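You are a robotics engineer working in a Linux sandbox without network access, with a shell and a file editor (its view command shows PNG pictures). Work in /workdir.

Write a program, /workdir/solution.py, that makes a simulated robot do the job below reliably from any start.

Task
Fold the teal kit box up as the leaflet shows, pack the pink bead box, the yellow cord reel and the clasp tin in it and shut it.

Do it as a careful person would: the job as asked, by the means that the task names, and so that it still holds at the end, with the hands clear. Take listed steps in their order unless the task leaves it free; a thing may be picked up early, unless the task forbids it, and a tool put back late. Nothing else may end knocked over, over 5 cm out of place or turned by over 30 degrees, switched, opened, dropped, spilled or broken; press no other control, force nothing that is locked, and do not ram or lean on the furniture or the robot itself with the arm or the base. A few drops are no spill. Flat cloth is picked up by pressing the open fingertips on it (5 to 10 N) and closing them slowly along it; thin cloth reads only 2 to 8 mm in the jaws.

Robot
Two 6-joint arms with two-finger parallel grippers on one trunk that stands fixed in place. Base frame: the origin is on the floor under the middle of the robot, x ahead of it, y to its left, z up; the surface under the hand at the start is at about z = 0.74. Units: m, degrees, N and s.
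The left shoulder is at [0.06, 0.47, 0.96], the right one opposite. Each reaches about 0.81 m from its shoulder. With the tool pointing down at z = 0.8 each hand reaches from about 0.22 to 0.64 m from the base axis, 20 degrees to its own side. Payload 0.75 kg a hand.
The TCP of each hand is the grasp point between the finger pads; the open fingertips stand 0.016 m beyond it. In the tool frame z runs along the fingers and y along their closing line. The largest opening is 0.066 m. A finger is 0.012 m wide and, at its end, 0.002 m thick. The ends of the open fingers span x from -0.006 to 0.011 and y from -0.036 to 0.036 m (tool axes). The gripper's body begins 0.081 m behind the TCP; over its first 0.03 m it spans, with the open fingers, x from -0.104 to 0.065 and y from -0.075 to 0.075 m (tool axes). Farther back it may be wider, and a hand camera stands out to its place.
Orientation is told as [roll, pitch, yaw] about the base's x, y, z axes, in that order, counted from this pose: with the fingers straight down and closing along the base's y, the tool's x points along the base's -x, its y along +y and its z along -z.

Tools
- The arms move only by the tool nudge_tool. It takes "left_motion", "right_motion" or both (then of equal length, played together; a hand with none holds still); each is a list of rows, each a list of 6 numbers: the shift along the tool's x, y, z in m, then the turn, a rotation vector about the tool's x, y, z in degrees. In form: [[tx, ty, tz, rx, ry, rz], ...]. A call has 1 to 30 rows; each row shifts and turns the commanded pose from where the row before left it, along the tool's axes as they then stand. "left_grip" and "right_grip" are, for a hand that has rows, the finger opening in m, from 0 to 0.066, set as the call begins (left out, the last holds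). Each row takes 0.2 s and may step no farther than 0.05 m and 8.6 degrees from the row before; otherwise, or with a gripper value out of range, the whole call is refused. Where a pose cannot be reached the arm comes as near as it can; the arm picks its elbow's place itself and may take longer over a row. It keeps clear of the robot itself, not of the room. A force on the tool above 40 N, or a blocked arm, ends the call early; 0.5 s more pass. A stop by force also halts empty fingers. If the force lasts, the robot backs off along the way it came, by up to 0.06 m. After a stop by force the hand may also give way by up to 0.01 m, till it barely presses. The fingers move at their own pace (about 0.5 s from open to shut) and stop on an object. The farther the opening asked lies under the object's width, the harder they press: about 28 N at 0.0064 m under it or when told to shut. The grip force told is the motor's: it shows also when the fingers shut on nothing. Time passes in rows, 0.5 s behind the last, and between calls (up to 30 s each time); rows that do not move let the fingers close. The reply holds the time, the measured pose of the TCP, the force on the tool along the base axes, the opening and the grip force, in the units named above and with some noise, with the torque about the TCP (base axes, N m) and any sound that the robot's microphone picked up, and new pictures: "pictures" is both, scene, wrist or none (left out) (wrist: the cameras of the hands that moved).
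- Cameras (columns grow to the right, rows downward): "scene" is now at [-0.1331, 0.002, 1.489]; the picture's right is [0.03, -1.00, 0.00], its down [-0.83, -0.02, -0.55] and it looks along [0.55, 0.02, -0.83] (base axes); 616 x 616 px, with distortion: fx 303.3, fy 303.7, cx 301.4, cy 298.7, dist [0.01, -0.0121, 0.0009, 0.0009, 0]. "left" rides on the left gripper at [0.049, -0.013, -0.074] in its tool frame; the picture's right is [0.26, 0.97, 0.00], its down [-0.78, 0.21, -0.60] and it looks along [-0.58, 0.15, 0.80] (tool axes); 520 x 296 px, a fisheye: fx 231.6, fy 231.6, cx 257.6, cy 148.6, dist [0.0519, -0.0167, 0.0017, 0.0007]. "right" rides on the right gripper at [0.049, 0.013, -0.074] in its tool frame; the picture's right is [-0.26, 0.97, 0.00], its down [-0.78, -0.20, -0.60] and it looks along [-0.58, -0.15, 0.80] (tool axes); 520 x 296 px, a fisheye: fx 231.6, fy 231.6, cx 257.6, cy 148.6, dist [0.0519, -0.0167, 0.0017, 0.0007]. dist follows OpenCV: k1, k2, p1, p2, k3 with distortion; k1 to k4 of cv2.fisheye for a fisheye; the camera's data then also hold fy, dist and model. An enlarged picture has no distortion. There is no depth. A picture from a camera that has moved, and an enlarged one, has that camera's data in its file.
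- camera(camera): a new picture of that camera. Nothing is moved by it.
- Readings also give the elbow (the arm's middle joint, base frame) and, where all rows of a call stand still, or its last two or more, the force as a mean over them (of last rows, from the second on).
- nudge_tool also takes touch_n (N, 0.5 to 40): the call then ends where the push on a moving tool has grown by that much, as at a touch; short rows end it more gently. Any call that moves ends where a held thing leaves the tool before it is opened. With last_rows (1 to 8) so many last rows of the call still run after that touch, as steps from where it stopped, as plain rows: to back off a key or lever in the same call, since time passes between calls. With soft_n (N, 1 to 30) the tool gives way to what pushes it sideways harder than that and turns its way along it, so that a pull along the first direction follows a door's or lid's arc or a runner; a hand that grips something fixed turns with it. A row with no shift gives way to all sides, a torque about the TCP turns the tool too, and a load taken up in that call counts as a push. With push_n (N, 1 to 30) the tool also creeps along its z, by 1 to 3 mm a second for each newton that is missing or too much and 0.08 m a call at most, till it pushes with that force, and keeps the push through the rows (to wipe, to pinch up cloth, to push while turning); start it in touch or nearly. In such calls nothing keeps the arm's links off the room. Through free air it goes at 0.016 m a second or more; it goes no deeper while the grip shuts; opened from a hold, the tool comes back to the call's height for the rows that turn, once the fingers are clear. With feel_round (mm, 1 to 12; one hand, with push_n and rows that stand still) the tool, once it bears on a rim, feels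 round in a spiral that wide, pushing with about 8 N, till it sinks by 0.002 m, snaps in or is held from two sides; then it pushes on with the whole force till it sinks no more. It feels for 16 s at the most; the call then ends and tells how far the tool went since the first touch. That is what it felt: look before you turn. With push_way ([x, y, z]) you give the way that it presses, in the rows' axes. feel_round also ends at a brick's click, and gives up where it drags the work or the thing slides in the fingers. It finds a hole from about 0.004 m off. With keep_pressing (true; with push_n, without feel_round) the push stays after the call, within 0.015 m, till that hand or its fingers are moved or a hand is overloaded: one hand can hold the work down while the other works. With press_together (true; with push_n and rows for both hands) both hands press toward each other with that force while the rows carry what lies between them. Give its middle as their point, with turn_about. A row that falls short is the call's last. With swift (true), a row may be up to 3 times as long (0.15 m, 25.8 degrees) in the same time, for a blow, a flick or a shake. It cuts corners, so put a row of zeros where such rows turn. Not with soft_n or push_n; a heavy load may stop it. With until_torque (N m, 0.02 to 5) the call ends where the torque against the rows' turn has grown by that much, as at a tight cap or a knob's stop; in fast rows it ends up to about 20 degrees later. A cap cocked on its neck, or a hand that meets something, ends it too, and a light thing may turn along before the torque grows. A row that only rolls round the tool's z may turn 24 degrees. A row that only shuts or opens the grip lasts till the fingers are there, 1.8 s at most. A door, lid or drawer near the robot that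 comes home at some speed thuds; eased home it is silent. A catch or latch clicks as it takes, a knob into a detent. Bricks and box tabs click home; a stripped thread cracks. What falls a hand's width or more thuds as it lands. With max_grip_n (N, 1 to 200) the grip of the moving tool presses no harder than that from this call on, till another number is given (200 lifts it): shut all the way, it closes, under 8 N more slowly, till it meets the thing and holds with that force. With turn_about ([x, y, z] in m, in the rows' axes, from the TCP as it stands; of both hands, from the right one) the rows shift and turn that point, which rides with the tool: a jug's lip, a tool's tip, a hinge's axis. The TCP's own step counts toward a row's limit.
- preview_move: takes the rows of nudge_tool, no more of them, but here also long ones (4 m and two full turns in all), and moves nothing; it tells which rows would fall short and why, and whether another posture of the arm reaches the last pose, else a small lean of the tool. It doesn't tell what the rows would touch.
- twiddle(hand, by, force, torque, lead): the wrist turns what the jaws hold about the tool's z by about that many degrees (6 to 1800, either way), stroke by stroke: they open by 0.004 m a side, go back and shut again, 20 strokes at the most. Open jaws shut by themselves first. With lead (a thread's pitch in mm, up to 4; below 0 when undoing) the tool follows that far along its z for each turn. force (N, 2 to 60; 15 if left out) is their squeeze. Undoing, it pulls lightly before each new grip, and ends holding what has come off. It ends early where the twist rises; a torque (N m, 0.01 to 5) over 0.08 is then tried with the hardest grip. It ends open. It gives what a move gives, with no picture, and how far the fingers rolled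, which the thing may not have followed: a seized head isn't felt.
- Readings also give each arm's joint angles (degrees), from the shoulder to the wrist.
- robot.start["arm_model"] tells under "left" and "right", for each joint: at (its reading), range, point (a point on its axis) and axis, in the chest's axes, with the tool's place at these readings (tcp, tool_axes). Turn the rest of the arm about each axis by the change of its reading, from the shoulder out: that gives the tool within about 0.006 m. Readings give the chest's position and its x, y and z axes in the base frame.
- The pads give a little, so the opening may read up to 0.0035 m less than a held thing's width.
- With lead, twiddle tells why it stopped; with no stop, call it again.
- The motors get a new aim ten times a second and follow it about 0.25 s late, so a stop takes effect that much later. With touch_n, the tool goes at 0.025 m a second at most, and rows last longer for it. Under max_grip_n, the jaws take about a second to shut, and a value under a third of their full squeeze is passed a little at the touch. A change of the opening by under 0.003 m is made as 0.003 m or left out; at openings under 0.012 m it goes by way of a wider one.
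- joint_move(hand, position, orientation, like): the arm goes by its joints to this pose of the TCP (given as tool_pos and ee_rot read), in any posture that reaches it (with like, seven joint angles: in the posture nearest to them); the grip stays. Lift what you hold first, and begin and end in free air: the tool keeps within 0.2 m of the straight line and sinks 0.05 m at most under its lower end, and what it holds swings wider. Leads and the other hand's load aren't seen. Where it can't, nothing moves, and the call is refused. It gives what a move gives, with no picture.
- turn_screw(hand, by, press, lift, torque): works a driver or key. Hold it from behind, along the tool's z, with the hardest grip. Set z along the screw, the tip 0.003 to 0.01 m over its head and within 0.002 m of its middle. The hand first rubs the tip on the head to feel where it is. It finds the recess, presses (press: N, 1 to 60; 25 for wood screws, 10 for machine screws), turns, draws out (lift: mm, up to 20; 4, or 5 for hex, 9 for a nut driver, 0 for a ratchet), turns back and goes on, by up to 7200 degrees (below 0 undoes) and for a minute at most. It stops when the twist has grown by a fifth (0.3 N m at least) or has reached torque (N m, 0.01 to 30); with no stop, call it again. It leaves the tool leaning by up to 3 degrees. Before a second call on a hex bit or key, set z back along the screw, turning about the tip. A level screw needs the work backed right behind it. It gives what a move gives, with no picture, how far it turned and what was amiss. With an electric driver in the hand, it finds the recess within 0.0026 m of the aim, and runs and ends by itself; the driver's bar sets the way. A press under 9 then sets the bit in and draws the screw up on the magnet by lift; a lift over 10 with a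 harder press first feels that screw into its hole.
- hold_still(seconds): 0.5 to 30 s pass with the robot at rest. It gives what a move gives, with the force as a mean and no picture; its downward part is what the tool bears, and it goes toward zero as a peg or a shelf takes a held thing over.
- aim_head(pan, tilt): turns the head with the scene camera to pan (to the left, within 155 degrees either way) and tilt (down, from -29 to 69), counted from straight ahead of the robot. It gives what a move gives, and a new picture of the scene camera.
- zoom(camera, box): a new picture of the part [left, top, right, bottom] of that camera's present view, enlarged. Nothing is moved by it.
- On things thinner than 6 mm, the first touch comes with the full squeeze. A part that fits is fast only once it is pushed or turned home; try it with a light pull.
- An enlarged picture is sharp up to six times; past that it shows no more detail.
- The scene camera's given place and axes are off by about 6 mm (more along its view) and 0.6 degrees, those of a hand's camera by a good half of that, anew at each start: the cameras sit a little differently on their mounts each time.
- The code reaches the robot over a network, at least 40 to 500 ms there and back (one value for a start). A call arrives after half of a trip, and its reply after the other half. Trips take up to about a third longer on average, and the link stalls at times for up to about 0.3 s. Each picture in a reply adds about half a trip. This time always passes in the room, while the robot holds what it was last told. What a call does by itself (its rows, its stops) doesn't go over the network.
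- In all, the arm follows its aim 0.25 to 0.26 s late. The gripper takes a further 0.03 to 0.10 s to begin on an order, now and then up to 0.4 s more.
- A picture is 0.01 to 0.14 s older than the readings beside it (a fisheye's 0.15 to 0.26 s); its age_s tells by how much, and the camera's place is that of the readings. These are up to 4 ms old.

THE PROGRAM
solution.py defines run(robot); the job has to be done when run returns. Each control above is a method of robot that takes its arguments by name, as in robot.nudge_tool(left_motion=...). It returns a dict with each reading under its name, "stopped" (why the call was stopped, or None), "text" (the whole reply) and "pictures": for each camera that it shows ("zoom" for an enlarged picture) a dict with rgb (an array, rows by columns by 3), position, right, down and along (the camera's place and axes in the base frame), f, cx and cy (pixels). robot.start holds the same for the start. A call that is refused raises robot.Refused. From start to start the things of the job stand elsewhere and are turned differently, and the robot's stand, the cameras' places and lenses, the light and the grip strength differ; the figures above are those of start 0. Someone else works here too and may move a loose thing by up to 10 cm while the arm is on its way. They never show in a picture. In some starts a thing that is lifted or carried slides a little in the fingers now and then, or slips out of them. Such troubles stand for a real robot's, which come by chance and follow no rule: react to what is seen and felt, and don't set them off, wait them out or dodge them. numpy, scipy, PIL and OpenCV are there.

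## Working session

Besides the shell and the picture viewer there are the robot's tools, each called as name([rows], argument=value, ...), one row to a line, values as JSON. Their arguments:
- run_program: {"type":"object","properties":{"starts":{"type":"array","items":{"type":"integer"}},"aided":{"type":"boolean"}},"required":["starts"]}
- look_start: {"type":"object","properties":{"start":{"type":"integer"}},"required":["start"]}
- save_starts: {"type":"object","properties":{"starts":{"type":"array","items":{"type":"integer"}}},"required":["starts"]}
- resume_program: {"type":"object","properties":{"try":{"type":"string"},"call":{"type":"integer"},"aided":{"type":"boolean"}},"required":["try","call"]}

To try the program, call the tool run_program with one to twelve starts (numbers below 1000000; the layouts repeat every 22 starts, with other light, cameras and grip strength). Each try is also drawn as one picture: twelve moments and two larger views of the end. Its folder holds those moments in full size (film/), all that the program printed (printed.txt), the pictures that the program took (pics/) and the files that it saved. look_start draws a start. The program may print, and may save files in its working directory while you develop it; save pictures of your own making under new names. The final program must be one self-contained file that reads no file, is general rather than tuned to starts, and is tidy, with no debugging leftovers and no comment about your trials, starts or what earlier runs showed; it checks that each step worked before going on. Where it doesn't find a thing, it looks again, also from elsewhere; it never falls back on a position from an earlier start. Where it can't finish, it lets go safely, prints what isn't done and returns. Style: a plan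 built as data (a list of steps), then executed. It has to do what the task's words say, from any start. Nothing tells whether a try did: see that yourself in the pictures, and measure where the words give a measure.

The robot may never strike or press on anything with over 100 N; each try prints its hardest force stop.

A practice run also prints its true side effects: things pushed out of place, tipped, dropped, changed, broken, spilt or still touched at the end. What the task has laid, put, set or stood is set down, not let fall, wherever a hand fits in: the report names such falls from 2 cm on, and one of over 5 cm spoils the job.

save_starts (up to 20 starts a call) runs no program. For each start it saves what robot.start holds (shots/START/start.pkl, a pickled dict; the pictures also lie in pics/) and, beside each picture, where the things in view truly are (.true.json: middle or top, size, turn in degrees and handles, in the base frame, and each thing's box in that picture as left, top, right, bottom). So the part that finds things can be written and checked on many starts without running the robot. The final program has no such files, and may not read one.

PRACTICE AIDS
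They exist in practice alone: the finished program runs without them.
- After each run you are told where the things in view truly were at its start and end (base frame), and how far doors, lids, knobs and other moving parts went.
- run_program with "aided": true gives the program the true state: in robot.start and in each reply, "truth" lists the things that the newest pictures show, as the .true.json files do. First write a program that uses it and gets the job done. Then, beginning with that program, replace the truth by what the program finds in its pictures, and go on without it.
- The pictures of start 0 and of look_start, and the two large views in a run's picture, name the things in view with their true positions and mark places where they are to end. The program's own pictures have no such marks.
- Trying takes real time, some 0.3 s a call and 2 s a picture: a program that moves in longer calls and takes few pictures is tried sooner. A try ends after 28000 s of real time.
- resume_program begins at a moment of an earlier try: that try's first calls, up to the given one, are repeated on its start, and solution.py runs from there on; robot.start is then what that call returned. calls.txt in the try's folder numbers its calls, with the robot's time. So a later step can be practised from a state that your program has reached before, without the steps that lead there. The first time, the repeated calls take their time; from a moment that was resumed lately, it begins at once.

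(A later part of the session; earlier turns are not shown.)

```bash
cd /workdir && cat dev3/p5_job.py
```

```text
LEAFLET_LEAN = 18.0
ASIDE = 90.0, 52.0  # the floor's distance toward the front wall's arm, before and after the front ears are in
HAND_POINTS = np.array([[4, -33, 16], [4, 33, 16], [-40, -78, -74], [-40, 78, -74], [25, -78, -74], [25, 78, -74],
                        [65, 0, -72], [-105, -25, -99], [-105, 25, -99], [-105, 0, -144], [0, 0, -230]], float)


def strain(arm, poses):
    """How awkward a run of poses is for an arm; infinite where it cannot be done."""
    try:
        joints = np.array([arm.solve(pose) for pose in poses])
    except Trouble:
        return np.inf
    roll = joints[:, 5]
    return abs(roll).max() + 5 * max(0, 25 - joints[:, 4].min()) + 300 * (abs(np.diff(roll)) > 150).any()


def raised(arm, pose, height):
    """A pose with its fingertips lifted to a height, drawn toward the shoulder as far as the reach demands."""
    lift = max(0, TABLE + height - min((pose[0] + pose[1] @ [TIP_X, side, TIP_Z])[2] for side in (-33, 33)))
    for back in (0, 15, 30, 60, 100):
        above = pose[0] + lift * UP + back * unit((arm.shoulder - pose[0]) * [1, 1, 0]), pose[1]
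        if strain(arm, [above]) < np.inf:
            return above
    raise Trouble(f"the {arm.name} arm cannot reach over its work")


class Job:
    """What is known of the work, and the moves that all steps share."""

    def __init__(self, robot):
        self.rig = Rig(robot)
        self.eyes = Eyes(self.rig)
        self.arms = list(self.rig.arms.values())
        self.box = Box(np.zeros(len(NAMES) + 2))
        self.near, self.foot, self.ends = None, np.inf, (0, 0)
        self.front_arm, self.back_arm = self.arms
        self.items, self.laden = {}, None

    def headroom(self):
        return max(125, np.vstack(self.box.outlines())[:, 2].max() - TABLE + 30)

    def room(self, pose):
        """How far a hand in this pose keeps from the leaflet."""
        x, y, z = (pose[0] + HAND_POINTS @ pose[1].T).T
        ahead = self.foot + (z - TABLE) * sin(LEAFLET_LEAN) / cos(LEAFLET_LEAN) - x
        return np.max([ahead, self.ends[0] - y, y - self.ends[1]], 0).min()

    def rise(self, arm):
        now = arm.pose(arm.goal)
        above = raised(arm, now, self.headroom())
        if above[0][2] > now[0][2] + 8:
            self.rig.move(arm, [above], step=25, rest=0)

    def hover(self, arm, pose):
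        self.rise(arm)
        self.rig.travel(arm, raised(arm, pose, self.headroom()))

    def approach(self, arm, pose, grip):
        self.hover(arm, pose)
        self.rig.settle(arm, pose, grip=grip, max_grip_n=200)

    def park(self, *arms):
        for arm in arms:
            aside = np.array([330, -470 * arm.sign, 1000])
            if np.linalg.norm(arm.pose()[0] - aside) > 30:
                self.rise(arm)
                self.rig.travel(arm, (aside, DOWN_POSE))

    def let_go(self):
        """Sets down what is carried, opens both hands and takes them out of the work."""
        if self.laden:
            arm, self.laden = self.laden, None
            place, axes = arm.pose(arm.goal)
            with contextlib.suppress(Trouble):
                self.rig.move(arm, [(place + (TABLE + 4 - arm.tip()[2]) * UP, axes)], step=8, touch_n=12)
        for arm in self.arms:
            with contextlib.suppress(Trouble):
                self.rig.forget(arm)
                self.rig.move(arm, [arm.pose()], rest=3, grip=arm.opening + 18, max_grip_n=200)
        for arm in sorted(self.arms, key=lambda arm: -arm.tip()[2]):
            with contextlib.suppress(Trouble):
                self.park(arm)

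    def lookouts(self):
        """Views of the table: from the head with the arms aside, then from each hand at several places."""
        self.park(*self.arms)
        yield self.eyes.table()
        for arm in self.arms:
            for x, y, heading in ((330, 400, 0), (480, 400, 0), (400, 220, 40), (340, 60, 60)):
                lookout = np.array([x, -y * arm.sign, 960]), rz(heading * arm.sign) @ DOWN_POSE
                if self.room(lookout) > 40:
                    self.rig.travel(arm, lookout)
                    yield self.eyes.wrist(arm)
            self.park(arm)

    def find_box(self, turns):
        for view in self.lookouts():
            with contextlib.suppress(Trouble):
                self.box, closer = self.eyes.find_box(self.box, view, turns)
                return closer
        raise Trouble("the box is nowhere to be seen")

    def notice(self, view, *names):
        """Notes where a view shows these things; returns those that it does not show."""
        found = find_items(view)
        self.items.update({name: found[name] for name in names if name in found})
        return [name for name in names if name not in found]

    def find_items(self, *names):
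        for view in self.lookouts():
            names = self.notice(view, *names)
            if not names:
                return
        raise Trouble(f"the {names[0]} is nowhere to be seen")

    def look(self, moved=None, arm=None):
        self.box = self.eyes.track(self.box, moved or {}, arm)

    def home(self, end=0, aside=None):
        """The place and turn in which the box is best worked on: at its far (1) or near (-1) end, or between."""
        low, high = max(372, self.near + 92) + 6, self.foot - 166
        x = np.clip(390, low, high) if low < high else (high + low - end * (low - high)) / 2
        aside = aside or ASIDE[int(min(self.box[f"{side} front ear"] for side in ENDS.values()) > 70)]
        side = -self.front_arm.sign
        return np.array([x, aside * side, self.box.turn + (270 - 90 * side - self.box.turn) % 360 - 180])

    def press(self, arm, pose, force, grip=OPEN):
        self.approach(arm, (pose[0] + 10 * UP, pose[1]), grip)
        self.rig.move(arm, [pose], step=4, rest=0)
        self.rig.move(arm, [pose], force=-force * UP)

    def hold(self, arm, y, lean):
        """Holds the box down with two open fingertips on its middle line, the hand leaning away from the floor."""
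        outward = self.box.way(0, np.sign(y))
        axes = max((tool_axes(-outward * sin(lean) - UP * cos(lean), self.box.way(way, 0)) for way in (1, -1)),
                   key=lambda axes: axes[:, 0] @ outward)
        self.press(arm, tip_pose(self.box.at(0, y, THICK), axes), 18)

    def lay(self, end=0, slack=1.0):
        """Slides the box under two fingertips till it lies at home; tells whether it had to."""
        for attempt in range(5):
            goal = self.box.placed(*self.home(end))
            if (abs(goal.state[:3] - self.box.state[:3]) < slack * np.array([8, 10, 3]) * (1 + attempt / 2)).all():
                return attempt > 0
            options = []
            for arm, lean, way in itertools.product(self.arms, (10, 20, 30, 40), (1, -1)):
                out = unit((self.box.middle - arm.shoulder) * [1, 1, 0])
                axes = tool_axes(out * sin(lean) - UP * cos(lean), way * np.cross(UP, out))
                ends = [tip_pose(self.box.at(0, 0, THICK), axes),
                        tip_pose(goal.at(0, 0, THICK), rz(goal.turn - self.box.turn) @ axes)]
                overhead = [(place + 60 * UP, axes) for place, axes in ends]
                options.append((strain(arm, ends + overhead) + 8 * lean, arm, ends))
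            _, arm, (start, finish) = min(options, key=lambda option: option[0])
            self.park(*(other for other in self.arms if other is not arm))
            self.press(arm, start, 14)
            pull = 4 * unit(finish[0] - start[0]) - 14 * UP
            self.rig.move(arm, [finish], step=6, turn=2, force=pull, rest=2)
            self.park(arm)
            self.box = self.box.placed(*(goal.state[:3]))
            self.look()
        raise Trouble("the box does not slide into place")


def survey(job):
    job.park(*job.arms)
    job.near, job.foot, job.ends = table_bounds(job.eyes.table())
    scene = job.find_box(range(0, 360, 8))
    job.front_arm, job.back_arm = sorted(job.arms, key=lambda arm: arm.sign * job.box.way(0, 1)[1])
    return scene


def viewpoints(job, arm, count):
    """Joint angles, as unlike each other as can be, at which a hand's camera sees much of the blank."""
    edge = job.box.carry(Box.blank.owner, Box.blank.points)[::12]
    joints = []
    for x, y, lean, spin in itertools.product((330, 390, 450), range(-60, 260, 60),
                                              ((0, 0), (32, 0), (-32, 0), (0, 32), (0, -32)), range(0, 360, 45)):
        pose = tip_pose(np.array([x, -y * arm.sign, TABLE + 95]), rx(lean[0]) @ ry(lean[1]) @ rz(spin) @ DOWN_POSE)
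        if strain(arm, [pose]) > 150 or job.room(pose) < 70 or (pose[0] + HAND_POINTS @ pose[1].T)[:, 0].min() < 220:
            continue
        q, lens = arm.solve(pose), job.eyes.lenses[arm]
        camera = job.eyes.hand_camera(arm, q)
        seen = lens.holds(lens.pixels(edge, camera)) & (np.linalg.norm(edge - camera[0], axis=1) < 330)
        if q[1] < 58 and q[2] > 30 and q[4] > 22 and abs(q[3]) < 100 and seen.mean() > 0.4:
            joints.append(q)
    if not joints:
        raise Trouble(f"the {arm.name} hand cannot see the blank")
    chosen = joints[:1]
    for _ in range(count - 1):
        gaps = np.linalg.norm((np.array(joints)[:, None] - chosen) * [2, 2, 1.5, 1, 1.2, 0.6], axis=2).min(1)
        chosen.append(joints[np.argmax(gaps)])
    return sorted(chosen, key=lambda q: q[5])


def calibrate(job):
    """Finds the blank, then measures the arms and cameras against it."""
    scene, shots = survey(job), []
    for arm in job.arms:
        for q in viewpoints(job, arm, 14):
            job.rig.travel(arm, arm.pose(q))
            shots.append((arm, arm.q, job.eyes.wrist(arm)))
        job.park(arm)
    before, _ = job.eyes.find_box(job.box, job.eyes.table(), job.box.turn + np.arange(-40, 41, 8))
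    if (abs(before.state[:3] - job.box.state[:3]) > [3, 3, 1]).any():
        raise Trouble("the blank moved while it was being measured")
    job.box, fits = job.eyes.calibrate(job.box, scene, shots)
    if np.percentile(fits, 25) < 0.3:
        raise Trouble("the pictures of the blank do not agree")
    job.near, job.foot, job.ends = table_bounds(job.eyes.table())
```

```bash
cd /workdir && cat dev3/p6_fold.py
```

```text
class Plane:
    """Poses of a hand whose fingers close across a crease.

    Each is told by the inner fingertip's place (out from the crease, up from the table),
    the hand's lean toward the box, and the opening."""

    def __init__(self, job, arm, origin, outward, leans):
        self.job, self.arm, self.origin, self.outward = job, arm, origin, outward
        self.flip = min((1, -1), key=lambda flip: strain(arm, [self.pose(0, 0, lean, 60, flip) for lean in leans]))

    def pose(self, out, up, lean, width=0.0, flip=None):
        flip = flip or self.flip
        axes = tool_axes(self.outward * sin(lean) - UP * cos(lean), -flip * self.outward)
        return tip_pose(self.origin + self.outward * out + UP * up, axes, flip * width / 2)

    def go(self, *points, **options):
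        self.job.rig.move(self.arm, [self.pose(*point) for point in points], **options)


def along(*legs):
    """The end of a chain of (length, angle) legs that starts at a crease, out from it and up from the table."""
    return np.array([0, THICK / 2]) + sum(length * np.array([cos(angle), sin(angle)]) for length, angle in legs)


def on_inner_wall(wall, top, inner, reach, off=1.5):
    return along((WALL, wall), (TOP, wall + top), (reach, wall + top + inner), (off, wall + top + inner - 90))


def on_lid(wall, lid, reach, off=1.5):
    return along((SIDE, wall), (reach, wall + lid), (off, wall + lid - 90))


def on_flap(lid, flap, reach, off):
    return along((SIDE, 90), (LID, 90 - lid), (reach, 90 - lid - flap), (off, 180 - lid - flap))


def planted_at(length, angle):
    """Where the inner fingertip stands so that the outer one just clears a panel's edge."""
    return np.clip(length * cos(angle) + 1.5 * sin(angle) + 5 - OPEN, -length, -4)


def stroke_legs(length, angle, start, lean, peak):
    """The legs of one stroke at a crease: (lean, opening) pairs, how far to squeeze past them, and how hard."""
    planted, depth = planted_at(length, angle), max(0, length * sin(angle) - 3)
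    last_depth = min(depth, length + planted * sin(lean) - 2.5)

    def width(now):
        sunk = depth + (last_depth - depth) * now / lean
        rise = -planted * sin(now) + 1.5 * cos(now) + sunk
        return np.sqrt(max(length**2 - rise**2, 0)) - planted * cos(now) - 1.5 * sin(now) - 0.12 * sunk

    if angle < 31:
        leans = np.linspace(start, lean, int((lean - start) / (3.5 if angle < 18 else 4.7)) + 1)[1:]
        closing = [(start, opening) for opening in np.linspace(OPEN, width(0) - 2, 4)]
        return [(closing + [(now, width(now) - 2) for now in leans], 5 if angle < 18 else 7, 7)]
    legs = [([(now, width(now)) for now in lean * np.linspace(first, last, 5)[1:]], 2, 10)
            for first, last in ((0, 0.4), (0.4, 0.75), (0.75, 1))]
    left = 180 - (peak if angle > 58 else 90 + lean)
    final = (1.5 - 1.5 * cos(left) - planted * sin(left)) / sin(lean + left)
    openings = np.linspace(width(lean), final, int(max(width(lean) - final, 0) / 11) + 2)
    return legs + [([(lean, (wide + narrow) / 2), (lean, narrow)], 1, 30 if angle > 58 else 12)
                   for wide, narrow in zip(openings, openings[1:])]


def stroke(job, plane, length, angle, start, lean, peak, homing):
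    """One fingertip holds the card down while the other levers the panel over; the panel springs part way back."""
    arm, planted, push = plane.arm, planted_at(length, angle), 19 if angle < 31 else 17
    job.rig.settle(arm, plane.pose(planted, 10, start, OPEN), grip=OPEN)
    plane.go((planted, THICK, start, OPEN), step=3, rest=0)
    plane.go((planted, THICK, start, OPEN), force=-push * UP, rest=0)
    if np.linalg.norm(homing) > 6:
        homing = homing * min(1, 20 / np.linalg.norm(homing))
        plane.origin = plane.origin + np.r_[homing, 0]
        job.box = job.box.placed(*(job.box.middle[:2] + homing), job.box.turn)
        plane.go((planted, THICK, start, OPEN), force=-push * UP, step=6, rest=0)
    for points, squeeze, hardest in stroke_legs(length, angle, start, lean, peak):
        down = -UP @ plane.pose(0, 0, points[len(points) // 2][0])[1]
        plane.go(*[(planted, THICK, *point) for point in points], force=-push * UP, rest=0, push_n=push,
                 push_way=down.tolist(), grip=points[-1][1] - squeeze, max_grip_n=hardest)
        if arm.opening > points[-1][1] + 6:
            break
    light, first = push + 13 - max(13, arm.force[2]), min(OPEN, arm.opening + 4)
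    for opening in np.linspace(first, OPEN, int((73 - first) / 9) + 1):
        plane.go((planted, THICK, lean, opening), force=-light * UP, grip=opening, rest=0)
        light -= 0.6 * np.clip(arm.force[2] - 11, -3, 8)
    clear = max(25, length * sin(min(90, angle + 30)) + 15)
    plane.go((planted, 12, lean, OPEN), (planted, clear, lean, OPEN), grip=OPEN, rest=0)


def crease(job, panel, role, place, length, enough, peak=160, first_lean=23):
    """Bends a panel, stroke by stroke, till it rests at `enough` degrees or more."""
    arm, outward = getattr(job, role), PANELS[panel][2]
    tilts = itertools.cycle((-3, -4.2, -2, -5))
    job.park(*(other for other in job.arms if other is not arm))
    job.look({panel: (0, 100)})

    def plane():
        return Plane(job, arm, job.box.at(*place, 0), job.box.way(*outward), (0, 20, 45))

    def look_from_above(highest):
        job.rig.travel(arm, plane().pose(planted_at(length, job.box[panel]), 75, 0, OPEN))
        job.look({panel: (0, min(highest, 100))}, arm)

    for count in range(9):
        if job.box[panel] >= enough:
            return
        if job.lay(outward[0], 2.5 if count else 1) or not count:
            job.hover(arm, plane().pose(planted_at(length, job.box[panel]), 75, 0, OPEN))
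            look_from_above(job.box[panel] + 10)
        angle = max(job.box[panel], 0)
        lean = first_lean if angle < 3 else 42 if angle <= 58 else 38
        homing = (job.home(outward[0]) - job.box.state[:3])[:2] * (angle >= 4.5)
        stroke(job, plane(), length, angle, next(tilts) if angle < 4.5 else 0, lean, peak, homing)
        look_from_above(angle + 55)
    raise Trouble(f"the {panel} springs back to {job.box[panel]:.0f} degrees")


def press_side(job, arm, side, peak):
    """Pushes a side over with a closed finger, nearly flat onto the floor, and lets it come back."""
    box, way = job.box, PANELS[side][2][0]
    axes = min((tool_axes(-UP, box.way(flip, 0)) for flip in (1, -1)), key=lambda axes: axes[:, 0] @ box.way(0, 1))

    def pose(angle, off=2.0):
        out, up = along((44, angle), (off, angle - 90))
        return tip_pose(box.at(way * (HALF + out), 55, up), axes)

    job.approach(arm, pose(box[side], 18), 0)
    job.rig.move(arm, [pose(angle) for angle in np.linspace(box[side], 140, 6)], step=8, rest=0)
    for push in range(4, 29, 3):
        job.rig.move(arm, [pose(peak)], step=6, force=-push * UP)
        if arm.pose()[0][2] < pose(peak)[0][2] + 0.7:
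            break
    job.rig.move(arm, [pose(angle, off) for angle, off in ((150, 2), (130, 4), (110, 8), (90, 14), (85, 20))], step=10)
    job.rise(arm)


def set_sides(job):
    """Over-bends the sides till they stand upright by themselves."""
    sides = [f"{end} side" for end in ENDS.values()]
    for side in sides:
        job.look({side: (30, 100)})
    job.lay(1, 1.5)
    job.park(job.front_arm)
    job.hold(job.back_arm, -110, 25)
    job.look()
    for peak, side in itertools.product((163, 166), sides):
        if job.box[side] < 86:
            press_side(job, job.front_arm, side, peak)
            job.box = job.box.folded({NAMES[ear]: -8 for ear in carried(side)[1:]})
            job.look({side: (60, 100)}, job.front_arm)
    job.park(*job.arms)
    if min(job.box[side] for side in sides) < 78:
        raise Trouble("a side does not stay up")


def fold_ear(job, arm, ear):
    """Sweeps an ear round, low down, then squeezes it flat against its side so that it stays in."""
    box, (side, _, (_, end), _) = job.box, PANELS[ear]
    way, slope = PANELS[side][2][0], box[side]
    high = 51 * sin(slope) - 12.5
    root, inset = HALF + (high - 1.5) * cos(slope) / sin(slope), (high - 14) * cos(slope) / sin(slope)

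    def flipped(flip, inward, outward, up, width, yaw=0):
        frame = box.axes @ rz(-way * end * yaw)
        axes = tool_axes(frame @ [0, -end * sin(30), -cos(30)], frame @ [-way * flip, 0, 0])
        return tip_pose(box.at(way * (root - inward), end * (83.2 + outward), up), axes, flip * width / 2)

    best = min((1, -1), key=lambda flip: strain(arm, [flipped(flip, 0, 38, high, 66), flipped(flip, 38, -38, high, 66)]))
    pose = functools.partial(flipped, best)

    def low(angle, behind=0):
        behind += np.interp(angle, [0, 50, 90], [1, 6, 7])
        reach, yaw = np.interp(angle, [0, 90], [47, 38]), np.interp(angle, [30, 90], [0, 20])
        return pose(reach * sin(angle) - behind * cos(angle) + 30 * cos(yaw) + inset,
                    reach * cos(angle) + behind * sin(angle) + 30 * sin(yaw), 14, 30, yaw)

    def upper(angle, behind):
        return pose(38 * sin(angle) - behind * cos(angle), 38 * cos(angle) + behind * sin(angle), high, 54)

    first = np.clip(box[ear], 0, 80)
    job.approach(arm, low(first, 15 + inset), 30)
    job.rig.move(arm, [low(angle) for angle in np.linspace(first, 100, 6)], step=9, rest=0)
    job.rig.move(arm, [pose(50, 11, high - 12, 30, 14), pose(40, 8, high, 30)], step=9, rest=0)
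    job.rig.move(arm, [upper(90, 7), upper(90, 7), upper(105, 6), upper(120, 5)], step=8, grip=54, rest=0)
    for width, outward in ((40, -20), (26, -30), (15, -36)):
        job.rig.move(arm, [pose(width - 1.5, outward, high, width)], grip=width, step=6)
    for width, outward in ((28, -27), (41, -14), (54, 4)):
        job.rig.move(arm, [pose(width - 1.5, outward, high, width)], grip=width, step=8, rest=0)
    job.rig.move(arm, [pose(46, 8, high, 54), pose(46, 8, 100, 54)])


def fold_ears(job, end, role, holder, y, lean):
    arm, ears = getattr(job, role), [f"{side} {end} ear" for side in ENDS.values()]
    for ear in ears:
        job.look({ear: (-3, 100)})
    job.lay(1, 1.5)
    job.park(arm)
    job.hold(getattr(job, holder), y, lean)
    job.look()
    for ear in ears * 2:
        if job.box[ear] < 78:
            fold_ear(job, arm, ear)
            job.look({ear: (0, 100), PANELS[ear][0]: (72, 90)}, arm)
    job.park(arm, getattr(job, holder))
    if min(job.box[ear] for ear in ears) < 78:
        raise Trouble(f"a {end} ear does not stay in")


def brace(job, arm):
    """Grips the near side and holds it upright, as a stop for the front wall."""
    box = job.box
    axes = max((tool_axes(box.way(0, sin(25), -cos(25)), box.way(way, 0)) for way in (1, -1)),
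               key=lambda axes: axes[:, 0] @ box.way(0, 1))
    slope = box["near side"]
    leaning, upright = (tip_pose(box.at(-x, -42, 36), axes) for x in (HALF + 36 * cos(slope) / sin(slope), HALF - 3))
    job.approach(arm, leaning, 30)
    job.rig.move(arm, [leaning] * 3, grip=0)
    job.rig.move(arm, [leaning], force=-14 * UP, rest=0)
    job.rig.move(arm, [upright], step=4, force=-14 * UP)
    job.look({"near side": (84, 96)})


def front_plane(job):
    return Plane(job, job.front_arm, job.box.at(0, HALF, 0), job.box.way(0, 1), (0, -20, -38))


def lift_front(job):
    """Swings the front wall up from under the inner wall's edge, and lets it spring back half way."""
    plane = front_plane(job)
    up = (12, 8, 14), (22, 13, 24), (36, 16, 28), (50, 19, 31), (64, 21, 33), (77, 23, 35), (89, 25, 37)
    back = (76, 20, 32), (62, 15, 25), (48, 10, 18), (36, 4, 10)
    job.approach(plane.arm, plane.pose(122, 14, -38), 0)
    plane.go((120, 4, -38), step=4)
    plane.go((107, 5, -38), *[(*on_inner_wall(*angles, 43), -38) for angles in up], step=9)
    plane.go(*[(*on_inner_wall(*angles, 43), -38) for angles in back], step=12)
    job.box = job.box.folded({"wall top": 8})
    job.look({"front wall": (0, 60), "inner wall": (9, 24)}, plane.arm)
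    if job.box["front wall"] < 30:
        raise Trouble("the front wall did not come up")


def lock_front(job):
    """Stands the front wall up, rolls the inner wall over the ears and pushes its tabs home; tells whether they clicked."""
    plane, now = front_plane(job), [job.box[name] for name in ("front wall", "wall top", "inner wall")]
    ready = plane.pose(*on_inner_wall(*now, 11, 22), -38, 30)
    if np.linalg.norm(plane.arm.pose()[0] - ready[0]) > 80:
        job.hover(plane.arm, ready)
    job.rig.settle(plane.arm, ready, grip=30)
    standing = [np.maximum(now, angles) for angles in (now, (60, 13, 18), (75, 15, 19), (91, 22, 24))]
    plane.go(*[(*on_inner_wall(*angles, 11), -38, 30) for angles in standing], step=7)
    for top, inner, reach in ((45, 28, 11), (70, 30, 12), (88, 34, 14)):
        angles = np.maximum(now, (91, top, inner))
        push = 8 * (UP * cos(angles.sum()) - plane.outward * sin(angles.sum()))
        plane.go((*on_inner_wall(*angles, reach), -38, 30), step=3, force=push)
    for top, inner, reach, lean, outer in ((80, 48, 24, -22, 8), (84, 52, 34, -6, 4), (88, 54, 42, 10, 5)):
        out, up = on_inner_wall(90, top, inner, reach)
        width = (outer - out) / cos(lean)
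        plane.go((out, up, lean, width), grip=width, step=4, turn=4)
    for width in (30, 23, 17, 11):
        plane.go((4 - width * cos(10), 18 - width * sin(10), 10, width), grip=width, step=3)
    clicks = job.rig.clicks
    plane.go(*[(-7, 16, 10, 11)] * 3, grip=0)
    plane.go(*[(-9, 16, -3, 11)] * 3, grip=0, turn=3)
    plane.go(*[(-9, 12, -3, 11)] * 3, force=-20 * UP, grip=0, max_grip_n=10)
    plane.go(*[(-14, 16, 0, 21)] * 2, grip=21)
    plane.go((-36, 14, 0, OPEN), (-36, 100, 0, OPEN), grip=OPEN)
    return job.rig.clicks > clicks


def roll_front(job):
    if job.box["inner wall"] < 80:
        job.lay(0, 1.5)
        job.park(job.front_arm)
        brace(job, job.back_arm)
        if job.box["front wall"] < 30:
            lift_front(job)
        lock_front(job)
        job.rig.move(job.back_arm, [job.back_arm.pose(job.back_arm.goal)] * 3, grip=25, force=-8 * UP)
        job.park(*job.arms)
    upright = {f"{end} {part}": 90 for end in ENDS.values() for part in ("side", "front ear")}
    job.box = job.box.folded({**upright, "wall top": 83, "inner wall": 96})
    job.look({"front wall": (39, 93)})
    if job.box["front wall"] < 82:
        job.box = job.box.folded({"wall top": 52, "inner wall": 40})
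        job.look({"far side": (75, 90), "near side": (75, 90)})
        job.look({"front wall": (30, 75), "inner wall": (9, 70)})
        raise Trouble("the inner wall's tabs did not take")


def lid_plane(job):
    return Plane(job, job.back_arm, job.box.at(0, -HALF, 0), job.box.way(0, -1), (0, -20, -48))


def lift_by_wing(job):
    """Lifts the lid by its near wing till the back wall's crease leaves room for a finger under it."""
    arm, box = job.back_arm, job.box
    origin, outward = box.at(-82 - 26 * cos(box["near wing"]), -HALF, 0), box.way(0, -1)

    def flipped(flip, angle, up=0):
        out, high = on_lid(0.9 * angle, 0.1 * angle, 64, -26)
        lean = 0.4 * angle - 10
        axes = tool_axes(outward * sin(lean) - UP * cos(lean), box.way(flip, 0))
        return tip_pose(origin + outward * out + UP * (high + up), axes)

    pose = functools.partial(flipped, min((1, -1), key=lambda flip: strain(arm, [flipped(flip, 0), flipped(flip, 50)])))
    job.approach(arm, pose(0), 26)
    job.rig.move(arm, [pose(0)] * 4, grip=0, max_grip_n=10)
    job.rig.move(arm, [pose(angle) for angle in (5, 10, 25, 30, 47, 52)], step=8)
    job.rig.move(arm, [pose(angle) for angle in (40, 30, 22)], step=10)
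    job.rig.move(arm, [pose(22)] * 3, grip=26)
    job.rig.move(arm, [pose(22, 50)])
    job.look({"back wall": (0, 24)}, arm)


def sweep_reach(angle):
    return np.interp(angle, [20, 70, 102], [151, 146, 122])


def stand_lid_up(job, plane):
    """Goes under the lid with a closed finger and swings it up till the back wall stands."""
    wall, lid = job.box["back wall"], job.box["lid"]
    job.approach(plane.arm, plane.pose(*on_lid(wall, lid, 188, 22), -48), 0)
    plane.go((*on_lid(wall, lid, 152, 22), -48))
    bent = max(lid, 0) + 8
    plane.go(*[(*on_lid(angle, bent, sweep_reach(angle + bent)), -48) for angle in np.linspace(wall - 3, 92, 9)], step=15)


def raise_back(job):
    job.look({"back wall": (0, 45)})
    if job.box["back wall"] > 22:
        return
    job.lay(0, 2)
    job.park(job.back_arm)
    job.hold(job.front_arm, 10, 25)
    job.look()
    if job.box["back wall"] < 8:
        lift_by_wing(job)
    if job.box["back wall"] < 8:
        raise Trouble("the lid does not stay off the table")
    plane = lid_plane(job)
    stand_lid_up(job, plane)
    plane.go(*[(*on_lid(angle, 0, sweep_reach(angle)), -48) for angle in (85, 75, 65, 55, 45, 35, 22)])
    plane.go((*on_lid(22, 0, 190), -48))
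    job.box = job.box.folded({"back wall": 33})
    job.park(*job.arms)
    job.look({"back wall": (0, 45)})
    if job.box["back wall"] <= 22:
        raise Trouble("the back wall did not come up")


def is_shut(job):
    job.look({"back wall": (15, 93), "lid": (-3, 96)})
    return job.box["back wall"] > 82 and job.box["back wall"] + job.box["lid"] > 176


def shut(job):
    """One finger brings the lid over while the other steadies the box, then tucks the flap in behind the front wall."""
    job.park(*job.arms)
    if is_shut(job):
        return
    front, arm = front_plane(job), job.front_arm
    job.press(arm, front.pose(-2, 56, -30), 14, 0)
    job.look()
    lid = lid_plane(job)
    stand_lid_up(job, lid)
    lid.go(*[(*on_lid(90, angle, reach), np.interp(angle, [20, 70], [-48, -35]))
             for angle, reach in ((20, 110), (30, 90), (40, 75), (48, 65)) if angle > job.box["lid"]], step=8)
    flap = Plane(job, arm, job.box.at(0, -HALF, 0), job.box.way(0, 1), (0, -20, -45))
    front.go((48, 66, -30), rest=0)
    lid.go((*on_lid(90, 66, 65), -35), step=8, force=-2 * UP)
    flap.go((*on_flap(66, job.box["flap"], 30, 20), -45))
    for angle in np.linspace(job.box["flap"], 106, 3):
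        flap.go((*on_flap(66, angle, 31, 3), -45), step=5)
    for angle, reach in ((71, 31), (75, 27), (79, 20)):
        lid.go((*on_lid(90, angle, 65), -35), step=8, force=-2 * UP)
        flap.go((*on_flap(angle, 104, reach, 3), -45), step=5)
    flap.go((HALF + 100, 72, -45), (HALF + 140, 100, -45))
    for angle, push in ((84, 4), (90, 8), (92, 15)):
        lid.go((*on_lid(90, angle, 65), -35), step=4, force=-push * UP)
    lid.go((*on_lid(90, 90, 65, 60), -35), step=8)
    job.park(*job.arms)
    job.rig.take(job.rig.robot.hold_still(seconds=3))
    if not is_shut(job):
        raise Trouble("the lid does not stay shut")
```

```bash
cd /workdir && cat dev3/p7_pack.py dev3/p8_plan.py dev3/dbg.py
```

```text
# Places on the box's floor (ahead, to the left) and the fingers' closing direction there; the first takes the bead box.
SPOTS = [((-27, 27), 45), ((36, -22), 45), ((-28, -45), -31)]
# Rectangles about the box at home that the card and the hands sweep: its offset, half width, back and front.
WORK_AREAS = [(ASIDE[0], 160, -370, 220), (ASIDE[1], 160, -370, 220), (ASIDE[1], 55, -465, 345)]
RING = np.array([[cos(angle), sin(angle), 0] for angle in range(0, 360, 20)])
FINGER_POINTS = np.array([[TIP_X, side * (35 + back / 4), TIP_Z - back] for side in (-1, 1) for back in range(0, 75, 12)])


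def obstacles(job, name):
    """Points on the box's raised edges and round the tops of the other things to pack."""
    points = [np.linspace(a, b, 12) for outline in job.box.outlines() for a, b in zip(outline, np.roll(outline, 1, 0))]
    for other, (place, turn) in job.items.items():
        if other != name:
            length, width, height = ITEMS[other]
            rim = np.clip(RING * (1.3 if length > width else 1), -1, 1) * [length / 2, width / 2, 0]
            points.append(place + height * UP + rim @ rz(turn).T)
    points = np.vstack(points)
    return points[points[:, 2] > TABLE + 6]


def grasp_pose(place, closing, lean):
    """The tool's pose that holds a thing standing at `place`, leaning about its closing direction."""
    axes = rz(closing - 90) @ ry(lean) @ DOWN_POSE
    return tip_pose(place + 11 * UP + 7 * axes[:, 2], axes)


def carrying(job, name, points, closing, lean, goal, goal_closing):
    """The tool's poses from taking a thing to setting it down, no higher between than these points demand."""
    place = job.items[name][0]
    passed = np.linalg.norm((points[:, None] - np.linspace(place, goal, 15))[..., :2], axis=2).min(1, initial=99) < 65
    height = points[passed, 2].max(initial=TABLE + THICK) + 20
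    start, finish = grasp_pose(place, closing, lean), grasp_pose(goal, goal_closing, lean)
    return [start, (start[0] + (height - place[2]) * UP, start[1]), (finish[0] + (height - goal[2]) * UP, finish[1]), finish]


def best_way(job, name, goals):
    """The arm, closing direction, lean and goal that suit best. A goal is (place, closing directions or None, cost)."""
    (place, turn), points = job.items[name], obstacles(job, name)
    closings = np.arange(0, 360, 20) if ITEMS[name][0] == ITEMS[name][1] else turn + np.array([90, 270])
    grasps, best = [], (np.inf, None)
    for arm, closing, lean in itertools.product(job.arms, closings, (0, 10, -10, 20, -20, 28, -28, 36, -36)):
        start = grasp_pose(place, closing, lean)
        effort = strain(arm, [start, (start[0] + 70 * UP, start[1])])
        if effort < np.inf and job.room(start) > 12:
            gap = np.linalg.norm(points[:, None] - start[0] - FINGER_POINTS @ start[1].T, axis=2).min(initial=99)
            effort += 6 * abs(lean) + 40 * max(0, 14 - gap) + 4 * max(0, 45 - job.room(start))
            grasps.append((effort, arm, closing, lean))
    for effort, arm, closing, lean in sorted(grasps, key=lambda grasp: grasp[0]):
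        for goal, goal_closings, cost in goals:
            for goal_closing in goal_closings or closing + np.array([0, 40, -40]):
                if effort + cost >= best[0]:
                    break
                start, up, over, finish = carrying(job, name, points, closing, lean, goal, goal_closing)
                poses = [start, up, *between(up, over, 60, 30), finish]
                total = effort + cost + max(0, strain(arm, poses) - 100)
                if total < best[0] and min(job.room(pose) for pose in poses) > 12:
                    best = total, (arm, closing, lean, goal, goal_closing)
    if not best[1]:
        raise Trouble(f"no arm can take the {name} where it has to go")
    return best[1]


def move_item(job, name, goals):
    """Looks at a thing from close above till it is sure of its place, then carries it to the best of the goals."""
    width = ITEMS[name][1]
    for _ in range(4):
        arm, closing, lean, goal, goal_closing = best_way(job, name, goals)
        place, turn = job.items[name]
        job.park(*(other for other in job.arms if other is not arm))
        start = grasp_pose(place, closing, lean)
        job.approach(arm, (start[0] + 70 * UP, start[1]), OPEN)
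        if job.notice(job.eyes.wrist(arm), name):
            job.find_items(name)
            continue
        twist = (job.items[name][1] - turn + 90) % 180 - 90 if ITEMS[name][0] > width else 0
        if np.linalg.norm(job.items[name][0] - place) < 15 and abs(twist) < 15:
            break
    else:
        raise Trouble(f"the {name} does not stay where it is seen")
    start, *way, finish = carrying(job, name, obstacles(job, name), closing + twist, lean, goal, goal_closing)
    job.rig.settle(arm, (start[0] + 28 * UP, start[1]))
    job.rig.move(arm, [start], step=6)
    if arm.pose()[0][2] > start[0][2] + 6:
        raise Trouble(f"a finger landed on the {name}")
    job.rig.move(arm, [start], rest=5, grip=0, max_grip_n=16)
    job.laden = arm
    for poses, step in ((way, 15), ([(finish[0] + 14 * UP, finish[1])], 12), ([finish], 4)):
        if not width - 9 < arm.opening < width + 9:
            raise Trouble(f"the {name} is not in the fingers")
        job.rig.move(arm, poses, step=step, turn=5, laden=True)
    job.laden = None
    job.rig.move(arm, [finish], rest=3, grip=arm.opening + 10)
    job.rig.move(arm, [raised(arm, finish, 90)], step=12)
    job.items[name] = goal, goal_closing - 90
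    if job.notice(job.eyes.wrist(arm), name):
        job.find_items(name)


def in_the_way(job, places, radius):
    """At which places a thing of this radius would meet the blank on its way home, or the hands at work there."""
    rims = (places[:, None] + radius * RING).reshape(-1, 3)
    met = np.zeros(len(rims), bool)
    for place in np.linspace(job.box.state[:3], job.home(1), 6)[1:]:
        met |= Box.blank.panel_at(job.box.placed(*place).local(rims)) >= 0
    for end, (aside, half, back, front) in itertools.product(ENDS, WORK_AREAS):
        x, y, _ = job.box.placed(*job.home(end, aside)).local(rims).T
        met |= (abs(x) < half) & (y > back) & (y < front)
    return met.reshape(len(places), -1).any(1)


def free_places(job, name):
    """Clear places on the table, out of the way and within easy reach, nearest to the thing first."""
    job.park(*job.arms)
    ground = job.eyes.table().from_above(0)
    free = cv2.morphologyEx(np.uint8(ground["table"]), cv2.MORPH_CLOSE, np.ones((5, 5)))
    room = CELL * ndimage.distance_transform_edt(free | ground["teal"])[::8, ::8]
    places = GROUND[::8, ::8][room > 54] + TABLE * UP
    reach = np.min([np.linalg.norm((places - arm.shoulder)[:, :2], axis=1) for arm in job.arms], 0)
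    places = places[~in_the_way(job, places, 0.6 * ITEMS[name][0] + 14) & (reach > 280) & (reach < 570) & (places[:, 0] > 290)]
    return sorted(places, key=lambda place: np.linalg.norm(place - job.items[name][0]))


def clear(job):
    """Sets the things to pack aside where they lie in the way of the folding."""
    job.find_items(*ITEMS)
    for name in ITEMS:
        radius = 0.6 * ITEMS[name][0]
        if in_the_way(job, job.items[name][0][None], radius)[0]:
            move_item(job, name, [(place, None, 5 * rank) for rank, place in enumerate(free_places(job, name)[:40:4])])
            if in_the_way(job, job.items[name][0][None], radius)[0]:
                raise Trouble(f"the {name} still lies in the way")


def is_packed(job, name):
    return (abs(job.box.local(job.items[name][0])[:2]) < 72).all()


def pack(job, name):
    job.find_items(name)
    if is_packed(job, name):
        return
    job.look()
    goals, square = [], (job.box.turn + 90) % 180 - 90
    for index, (offset, closing) in enumerate(SPOTS[:1] if name == "pink bead box" else SPOTS):
        place = job.box.at(0, -2, THICK) + rz(square) @ [*offset, 0]
        gap = min(np.linalg.norm(place - job.items[other][0]) for other in ITEMS if other != name)
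        goals.append((place, [square + closing, square + closing + 180],
                      30 * max(0, 55 - gap) + 100 * (index != list(ITEMS).index(name))))
    move_item(job, name, goals)
    if not is_packed(job, name):
        raise Trouble(f"the {name} is not in the box")
# What each step achieves, the function that does and checks it, and that function's arguments.
PLAN = [
    ("find and measure the blank", calibrate, ()),
    ("clear the work area", clear, ()),
    ("loosen the inner wall", crease, ("inner wall", "front_arm", (0, 139.5), INNER, 13, 160, 30)),
    ("fold the far side up", crease, ("far side", "front_arm", (HALF, 50), SIDE, 58)),
    ("fold the near side up", crease, ("near side", "front_arm", (-HALF, 50), SIDE, 58)),
    ("set the sides upright", set_sides, ()),
    ("fold the front ears in", fold_ears, ("front", "front_arm", "back_arm", -110, 25)),
    ("fold the back ears in", fold_ears, ("back", "back_arm", "front_arm", 120, 15)),
    ("check that the work area is clear", clear, ()),
    ("fold the front wall up and lock the inner wall", roll_front, ()),
    ("fold the far wing up", crease, ("far wing", "back_arm", (82, -236), WING, 84)),
    ("fold the near wing up", crease, ("near wing", "back_arm", (-82, -236), WING, 84)),
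    ("fold the flap up", crease, ("flap", "back_arm", (0, -303), FLAP, 65, 135)),
    ("fold the back wall up", raise_back, ()),
    *((f"pack the {name}", pack, (name,)) for name in ITEMS),
    ("shut the lid", shut, ()),
]
ATTEMPTS = 4


def carry_out(job, title, step, arguments):
    """Does one step, starting afresh from a new look at the box when it goes wrong; tells whether it worked."""
    for attempt in range(ATTEMPTS):
        try:
            if attempt and step is not calibrate:
                job.find_box(job.box.turn + np.arange(-48, 49, 8))
            step(job, *arguments)
            print("done:", title)
            return True
        except Trouble as trouble:
            print(f"trouble ({title}): {trouble}")
            job.let_go()
    return False


def run(robot):
    job = Job(robot)
    for index, step in enumerate(PLAN):
        if not carry_out(job, *step):
            print("not done:", "; ".join(title for title, _, _ in PLAN[index:]))
            return
"""dev wrapper: logs truth against estimates, saves the job's state before every step so that a resumed try goes on from there"""
import sys,pickle,glob,time,io,traceback,importlib; sys.path.insert(0,'/workdir/dev3')
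import whole as W
from whole import *
np.set_printoptions(precision=1,suppress=True,linewidth=200)
def log(*a):
    with open('log.txt','a') as f: print(*a,file=f)
W.print=lambda *a:log('##',*a)
SKIP=('t:','left_','right_','chest','head','left joints','right joints','stops so far','hardest')
S={'truth':None,'job':None}
PIV={'':(0,0),' right side':(-86.6,0),' left side':(86.6,0),' front wall':(0,86.6),' back wall':(0,-86.6)}
def short(n): return ''.join(w[0] for w in n.split()) if ' ' in n else n
def truth_box(T):
    T={t['name'][12:]:t for t in T if t['name'].startswith('teal kit box')}; k=[n for n in PIV if n in T]
    if len(k)<2: return None,{}
    X=np.array([PIV[n] for n in k]); Y=np.array([T[n].get('pivot',T[n]['centre'])[:2] for n in k])*1000
    x=X-X.mean(0); y=Y-Y.mean(0); yaw=atan((x[:,0]*y[:,1]-x[:,1]*y[:,0]).sum(),(x*y).sum()); c=Y.mean(0)-rz(yaw)[:2,:2]@X.mean(0)
    far,near=('left','right') if cos(yaw)>0 else ('right','left')
    return np.r_[c,yaw],{n.strip().replace(far,'far').replace(near,'near').replace('lid wing','wing').replace('lid flap','flap'):t['now'] for n,t in T.items() if 'now' in t}
class Spy:
    def __init__(s,robot): s.r=robot; s.start=robot.start; s.Refused=robot.Refused; s.t=robot.start['t']; s.last=robot.start
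    def __getattr__(s,name):
        f=getattr(s.r,name)
        def g(**k):
            r=f(**k)
            if 't' in r: s.t=r['t']; s.last=r
            if r.get('truth'):
                if name=='zoom' or not S['truth']: S['truth']=r['truth']
                else: S['truth']=list({t['name']:t for t in S['truth']+r['truth']}.values())
            if name in('nudge_tool','joint_move'):
                for l in r['text'].split('\n'):
                    if l.strip() not in('','taken') and not l.startswith(SKIP) and 'so far' not in l and not l.startswith('picture'): log('    > #%d'%s.r._n,l[:130])
            return r
        return g
def report(tag,box,moved=()):
    rb=S['robot']; o=f"{tag} #{rb.r._n} {box.state[:3]}"; place,A=truth_box(S['truth'] or [])
    if place is not None: d=box.state[:3]-place; d[2]=(d[2]+180)%360-180; o+=f" err {d}"
    for n in NAMES[1:]:
        if n in moved or abs(box[n]-A.get(n,box[n]))>4: o+=f" {short(n)}={box[n]:.0f}"+(f"({A[n]:.0f})" if n in A else '')
    log(o)
def hook(owner,name,after):
    f=getattr(owner,name)
    def g(*a,**k):
        r=f(*a,**k); after(r,*a,**k); return r
    setattr(owner,name,g)
_align=W.align
def align2(*a,**k):
    r=_align(*a,**k); S['fits']=r[2]; return r
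W.align=align2
_track=W.Eyes.track
def track(e,box,moved,arm=None):
    S['views']=[]; t=time.time()
    try: r=_track(e,box,moved,arm)
    except Trouble: log('   track failed',S['fits']); raise
    finally:
        if S.get('keep'): pickle.dump((box.state,moved,[(np.uint8(v.raw),v.pose,v.focal,v.centre,v.fisheye) for v in S['views']],truth_box(S['truth'] or [])),open('tr_%04d.pkl'%S['robot'].r._n,'wb'))
    report('   look '+'/'.join('%.0f'%(100*f) for f in S['fits']),r,moved); return r
W.Eyes.track=track
hook(W.View,'__init__',lambda r,v,p:(setattr(v,'raw',p['rgb']),S.setdefault('views',[]).append(v)))
hook(W.Eyes,'find_box',lambda r,*a:report('   find',r[0]))
hook(W.Eyes,'calibrate',lambda r,*a:(report('   cal',r[0]),log('   fits',np.sort(r[1])[[0,7,14,-1]]*100,'bounds',S['job'].near,S['job'].foot,S['job'].ends)))
def items(r,job,view,*names):
    T={t['name']:t for t in S['truth'] or []}
    log('   items #%d'%S['robot'].r._n,*[f"{n.split()[-1]} "+('?' if n in r else f"{job.items[n][0][:2]}")+(f" err {job.items[n][0][:2]-1000*np.array(T[n]['centre'][:2])} z{1000*T[n]['centre'][2]-740:.0f}"+(f" {(job.items[n][1]-T[n]['yaw']+90)%180-90:.0f}deg" if 'bead' in n else '') if n in T and n in job.items else '') for n in names])
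hook(W.Job,'notice',items)
hook(W,'best_way',lambda r,*a:log('   way',r[0].name,np.r_[r[1:3]],r[3][:2],round(r[4])))
class P(pickle.Pickler):
    def persistent_id(s,o): return 'robot' if isinstance(o,Spy) else None
class U(pickle.Unpickler):
    def persistent_load(s,k): return S['robot']
def save(job,index):
    b=io.BytesIO(); reply=job.rig.reply; job.rig.reply=None; P(b).dump(job); job.rig.reply=reply; rb=S['robot']
    pickle.dump((rb.t,rb.last['left_tool_pos']+rb.last['right_tool_pos'],index,b.getvalue()),open('job_%04d.pkl'%rb.r._n,'wb'))
def restore(robot):
    p=robot.start['left_tool_pos']+robot.start['right_tool_pos']; best=None
    for f in sorted(glob.glob('/workdir/runs/*/job_*.pkl'))[::-1][:600]:
        t,q,i,b=pickle.load(open(f,'rb'))
        if abs(t-robot.start['t'])<.02 and np.allclose(p,q,atol=5e-4): log('resumed',f); job=U(io.BytesIO(b)).load(); job.rig.take(robot.start); return job,i
    raise SystemExit('no state')
def main(robot,until=99,keep=True,first=None,before=None):
    rb=S['robot']=Spy(robot); S['keep']=keep; t0=time.time()
    try:
        job,i0=restore(robot) if robot.start['t']>0 else (W.Job(rb),0); S['job']=job
        if before: before(job)
        for i,step in list(enumerate(W.PLAN))[i0 if first is None else first:until]:
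            job.rig.take(rb.hold_still(seconds=.5)); save(job,i); log(f'=== {i} {step[0]} #{robot._n} t={rb.t:.0f} real={time.time()-t0:.0f}')
            if not W.carry_out(job,*step): log('GAVE UP'); break
        else: job.rig.take(rb.hold_still(seconds=.5)); save(job,i+1); log(f'=== end #{robot._n} t={rb.t:.0f} real={time.time()-t0:.0f}')
    except Exception as e: log('CRASH',[(f.name,f.lineno) for f in traceback.extract_tb(e.__traceback__)][1:],repr(e)[:200])
def verbose(keys,split=0):
    """log fingers, force and true angles after every Plane.go"""
    f=W.Plane.go
    def go(s,*pts,**k):
        parts=[pts] if not split or len(set(pts))==1 else [pts[i:i+split] for i in range(0,len(pts),split)]
        for p in parts:
            try: f(s,*p,**{**k,'pictures':'wrist'})
            finally:
                a=s.arm; w=a.opening; u=s.outward; g=lambda p:np.array([(p-s.origin)@u,p[2]-TABLE]); R=a.pose()[1]; A=truth_box(S['robot'].last.get('truth',[])+[t for t in S['truth'] if 'now' not in t or t['name'][12:] in PIV])[1]
                A={t['name'][13:]:t['now'] for t in S['robot'].last.get('truth',[]) if 'now' in t}
                log(f"  #{S['robot'].r._n} aim {np.array(p[-1][:2])} f1={g(a.tip(s.flip*w/2))} f2={g(a.tip(-s.flip*w/2))} a={atan(R[:,2]@u,-R[2,2]):.0f} w={w:.0f} F={np.round([a.force@u,a.force[2]])}",' '.join(f'{short(n)}={A[n]:.0f}' for n in keys if n in A))
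    W.Plane.go=go
def trace(keys,*inside):
    """log tip (box frame), force and true angles after every move made within these functions"""
    f=W.Rig.move
    def move(s,arm,*a,**k):
        if sys._getframe(1).f_code.co_name not in inside: return f(s,arm,*a,**k)
        try: f(s,arm,*a,**{**k,'pictures':'wrist'})
        finally:
            B=S['job'].box; A={t['name'][13:]:t['now'] for t in S['robot'].last.get('truth',[]) if 'now' in t}
            log(f"  #{S['robot'].r._n} tip {B.local(arm.tip())} w={arm.opening:.0f} F={np.round(arm.force@B.axes)}",' '.join(f'{short(n)}={A[n]:.0f}' for n in keys if n in A))
    W.Rig.move=move
```

```bash
cd /workdir && cat dev/l && dev/l 064 | head -80
```

```text
#!/bin/bash
cat $(ls -d /workdir/runs/${1}* | tail -1)/log.txt
resumed /workdir/runs/061_start8/job_0291.pkl
=== 5 set the sides upright #2 t=490 real=1
   look 74 #3 [410.8  88.7   2.5] err [0.2 0.3 0.1] fs=80(79) nfe=-0(-6) nbe=-1(-6)
   look 74 #4 [410.9  88.7   2.5] err [0.3 0.3 0.1] ns=82(82) nfe=-1(-6) nbe=-2(-6)
   look 81 #11 [411.9  90.4   2.4] err [ 0.3  0.6 -0. ] nfe=-1(-6)
  #14 tip [57.7 55.4 34.6] w=0 F=[ 5. -2.  0.] ls=134 rs=82 lfe=-1
  #15 tip [55.2 54.8 29.5] w=0 F=[ 5.  0. 19.] ls=141 rs=82 lfe=-8
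  #16 tip [53.8 55.1 27.9] w=0 F=[ 5. -1. 14.] ls=144 rs=82 lfe=-16
  #17 tip [53.  55.2 26.5] w=0 F=[ 4. -1. 15.] ls=146 rs=82 lfe=-22
  #18 tip [52.2 55.2 25.5] w=0 F=[ 7. -4. 16.] ls=148 rs=82 lfe=-26
  #19 tip [51.2 55.  24.3] w=0 F=[ 9. -5. 20.] ls=150 rs=82 lfe=-31
  #20 tip [50.6 55.2 22.9] w=0 F=[ 6. -3. 18.] ls=152 rs=82 lfe=-39
  #21 tip [49.  55.2 20.3] w=0 F=[ 9. -7. 18.] ls=156 rs=82 lfe=-53 rfe=-6
  #22 tip [47.2 55.3 16.4] w=0 F=[10. -8. 18.] ls=162 rs=82 lfe=-73 rfe=-6
  #23 tip [110.7  55.3  44.7] w=0 F=[-5.  3.  1.] ls=94 rs=82 lfe=-36
   look 75/51 #26 [411.   90.8   2.8] err [0.2 0.6 0.2] fs=95(94) ffe=-8(-36) fbe=-8(-36)
  #29 tip [-57.2  54.4  32.2] w=0 F=[-4.  2.  2.] ls=94 rs=137 rfe=-6
  #30 tip [-50.3  53.4  26.9] w=0 F=[-15.  13.  26.] ls=94 rs=146 rfe=-17
  #31 tip [-49.   53.4  24.4] w=0 F=[-13.  10.  25.] ls=94 rs=150 rfe=-29
  #32 tip [-47.4  53.4  22.4] w=0 F=[-6.  6. 18.] ls=94 rs=153 rfe=-41
  #33 tip [-46.8  53.4  21.2] w=0 F=[-3.  2. 13.] ls=94 rs=155 rfe=-52
  #34 tip [-45.4  53.5  17.8] w=0 F=[-2. -1. 15.] ls=94 rs=160 rfe=-68
  #35 tip [-45.5  53.7  17. ] w=0 F=[ 1. -2. 16.] ls=94 rs=161 rfe=-73
  #36 tip [-110.3   55.1   42.6] w=0 F=[ 2. -3.  0.] ls=94 rs=94 rfe=-37
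   look 57/57 #39 [413.2  89.7   2.3] err [0.6 0.3 0. ] fbe=-8(-36) ns=95(94) nfe=-8(-37) nbe=-8(-37)
## done: set the sides upright
=== 6 fold the front ears in #43 t=564 real=51
   look 74 #44 [411.5  87.5   2.3] err [ 0.3  0.7 -0.3] ffe=99(-36) nfe=-8(-37)
   look 80 #45 [411.5  87.5   2.3] err [ 0.4  0.7 -0.3] ffe=99(-36) nfe=72(-37)
   look 79 #54 [399.9  56.    2.1] err [0.9 0.8 0.1] ffe=99(-36) nfe=72(-37)
   look 74 #61 [400.6  57.1   2.1] err [ 0.4  0.5 -0. ] ffe=99(-36) fbe=-8(-36) nbe=-8(-37)
   look 65/60 #77 [396.9  54.5   4.2] err [0.9 0.5 0.2] fbe=-8(-36) ns=77(77) nfe=-0(-37) nbe=-8(-37)
   look 63/62 #93 [397.4  51.4   5.2] err [ 0.4  0.4 -0.1] fbe=-8(-36) ns=95(94) nfe=87(-82) nbe=-8(-37)
## done: fold the front ears in
=== 7 fold the back ears in #98 t=658 real=100
   look 83 #99 [397.1  51.1   4.9] err [ 0.1  0.2 -0.4] ffe=99(-36) fbe=30 nfe=87(-82)
   look 89 #100 [397.1  51.1   4.9] err [ 0.1  0.2 -0.4] ffe=99(-36) nfe=87(-82) nbe=78
   look 89 #108 [403.3  50.8   4. ] err [0.3 0.5 0. ] ffe=99(-36) nfe=87(-82)
   look 79 #113 [403.3  50.8   4. ] err [0.5 0.6 0. ] ffe=99(-36) fbe=30(-36) nfe=87(-82) nbe=78(-37)
   look 75/37 #129 [416.   54.9   8.5] err [0.6 0.3 0.1] fs=84(82) ffe=99(-37) fbe=26(-36) nfe=87(-82) nbe=78(-37)
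## trouble (fold the back ears in): a pose lies beyond the right arm's joint limits [ 41.  68.  32.  25.  66. -68.]
GAVE UP
```

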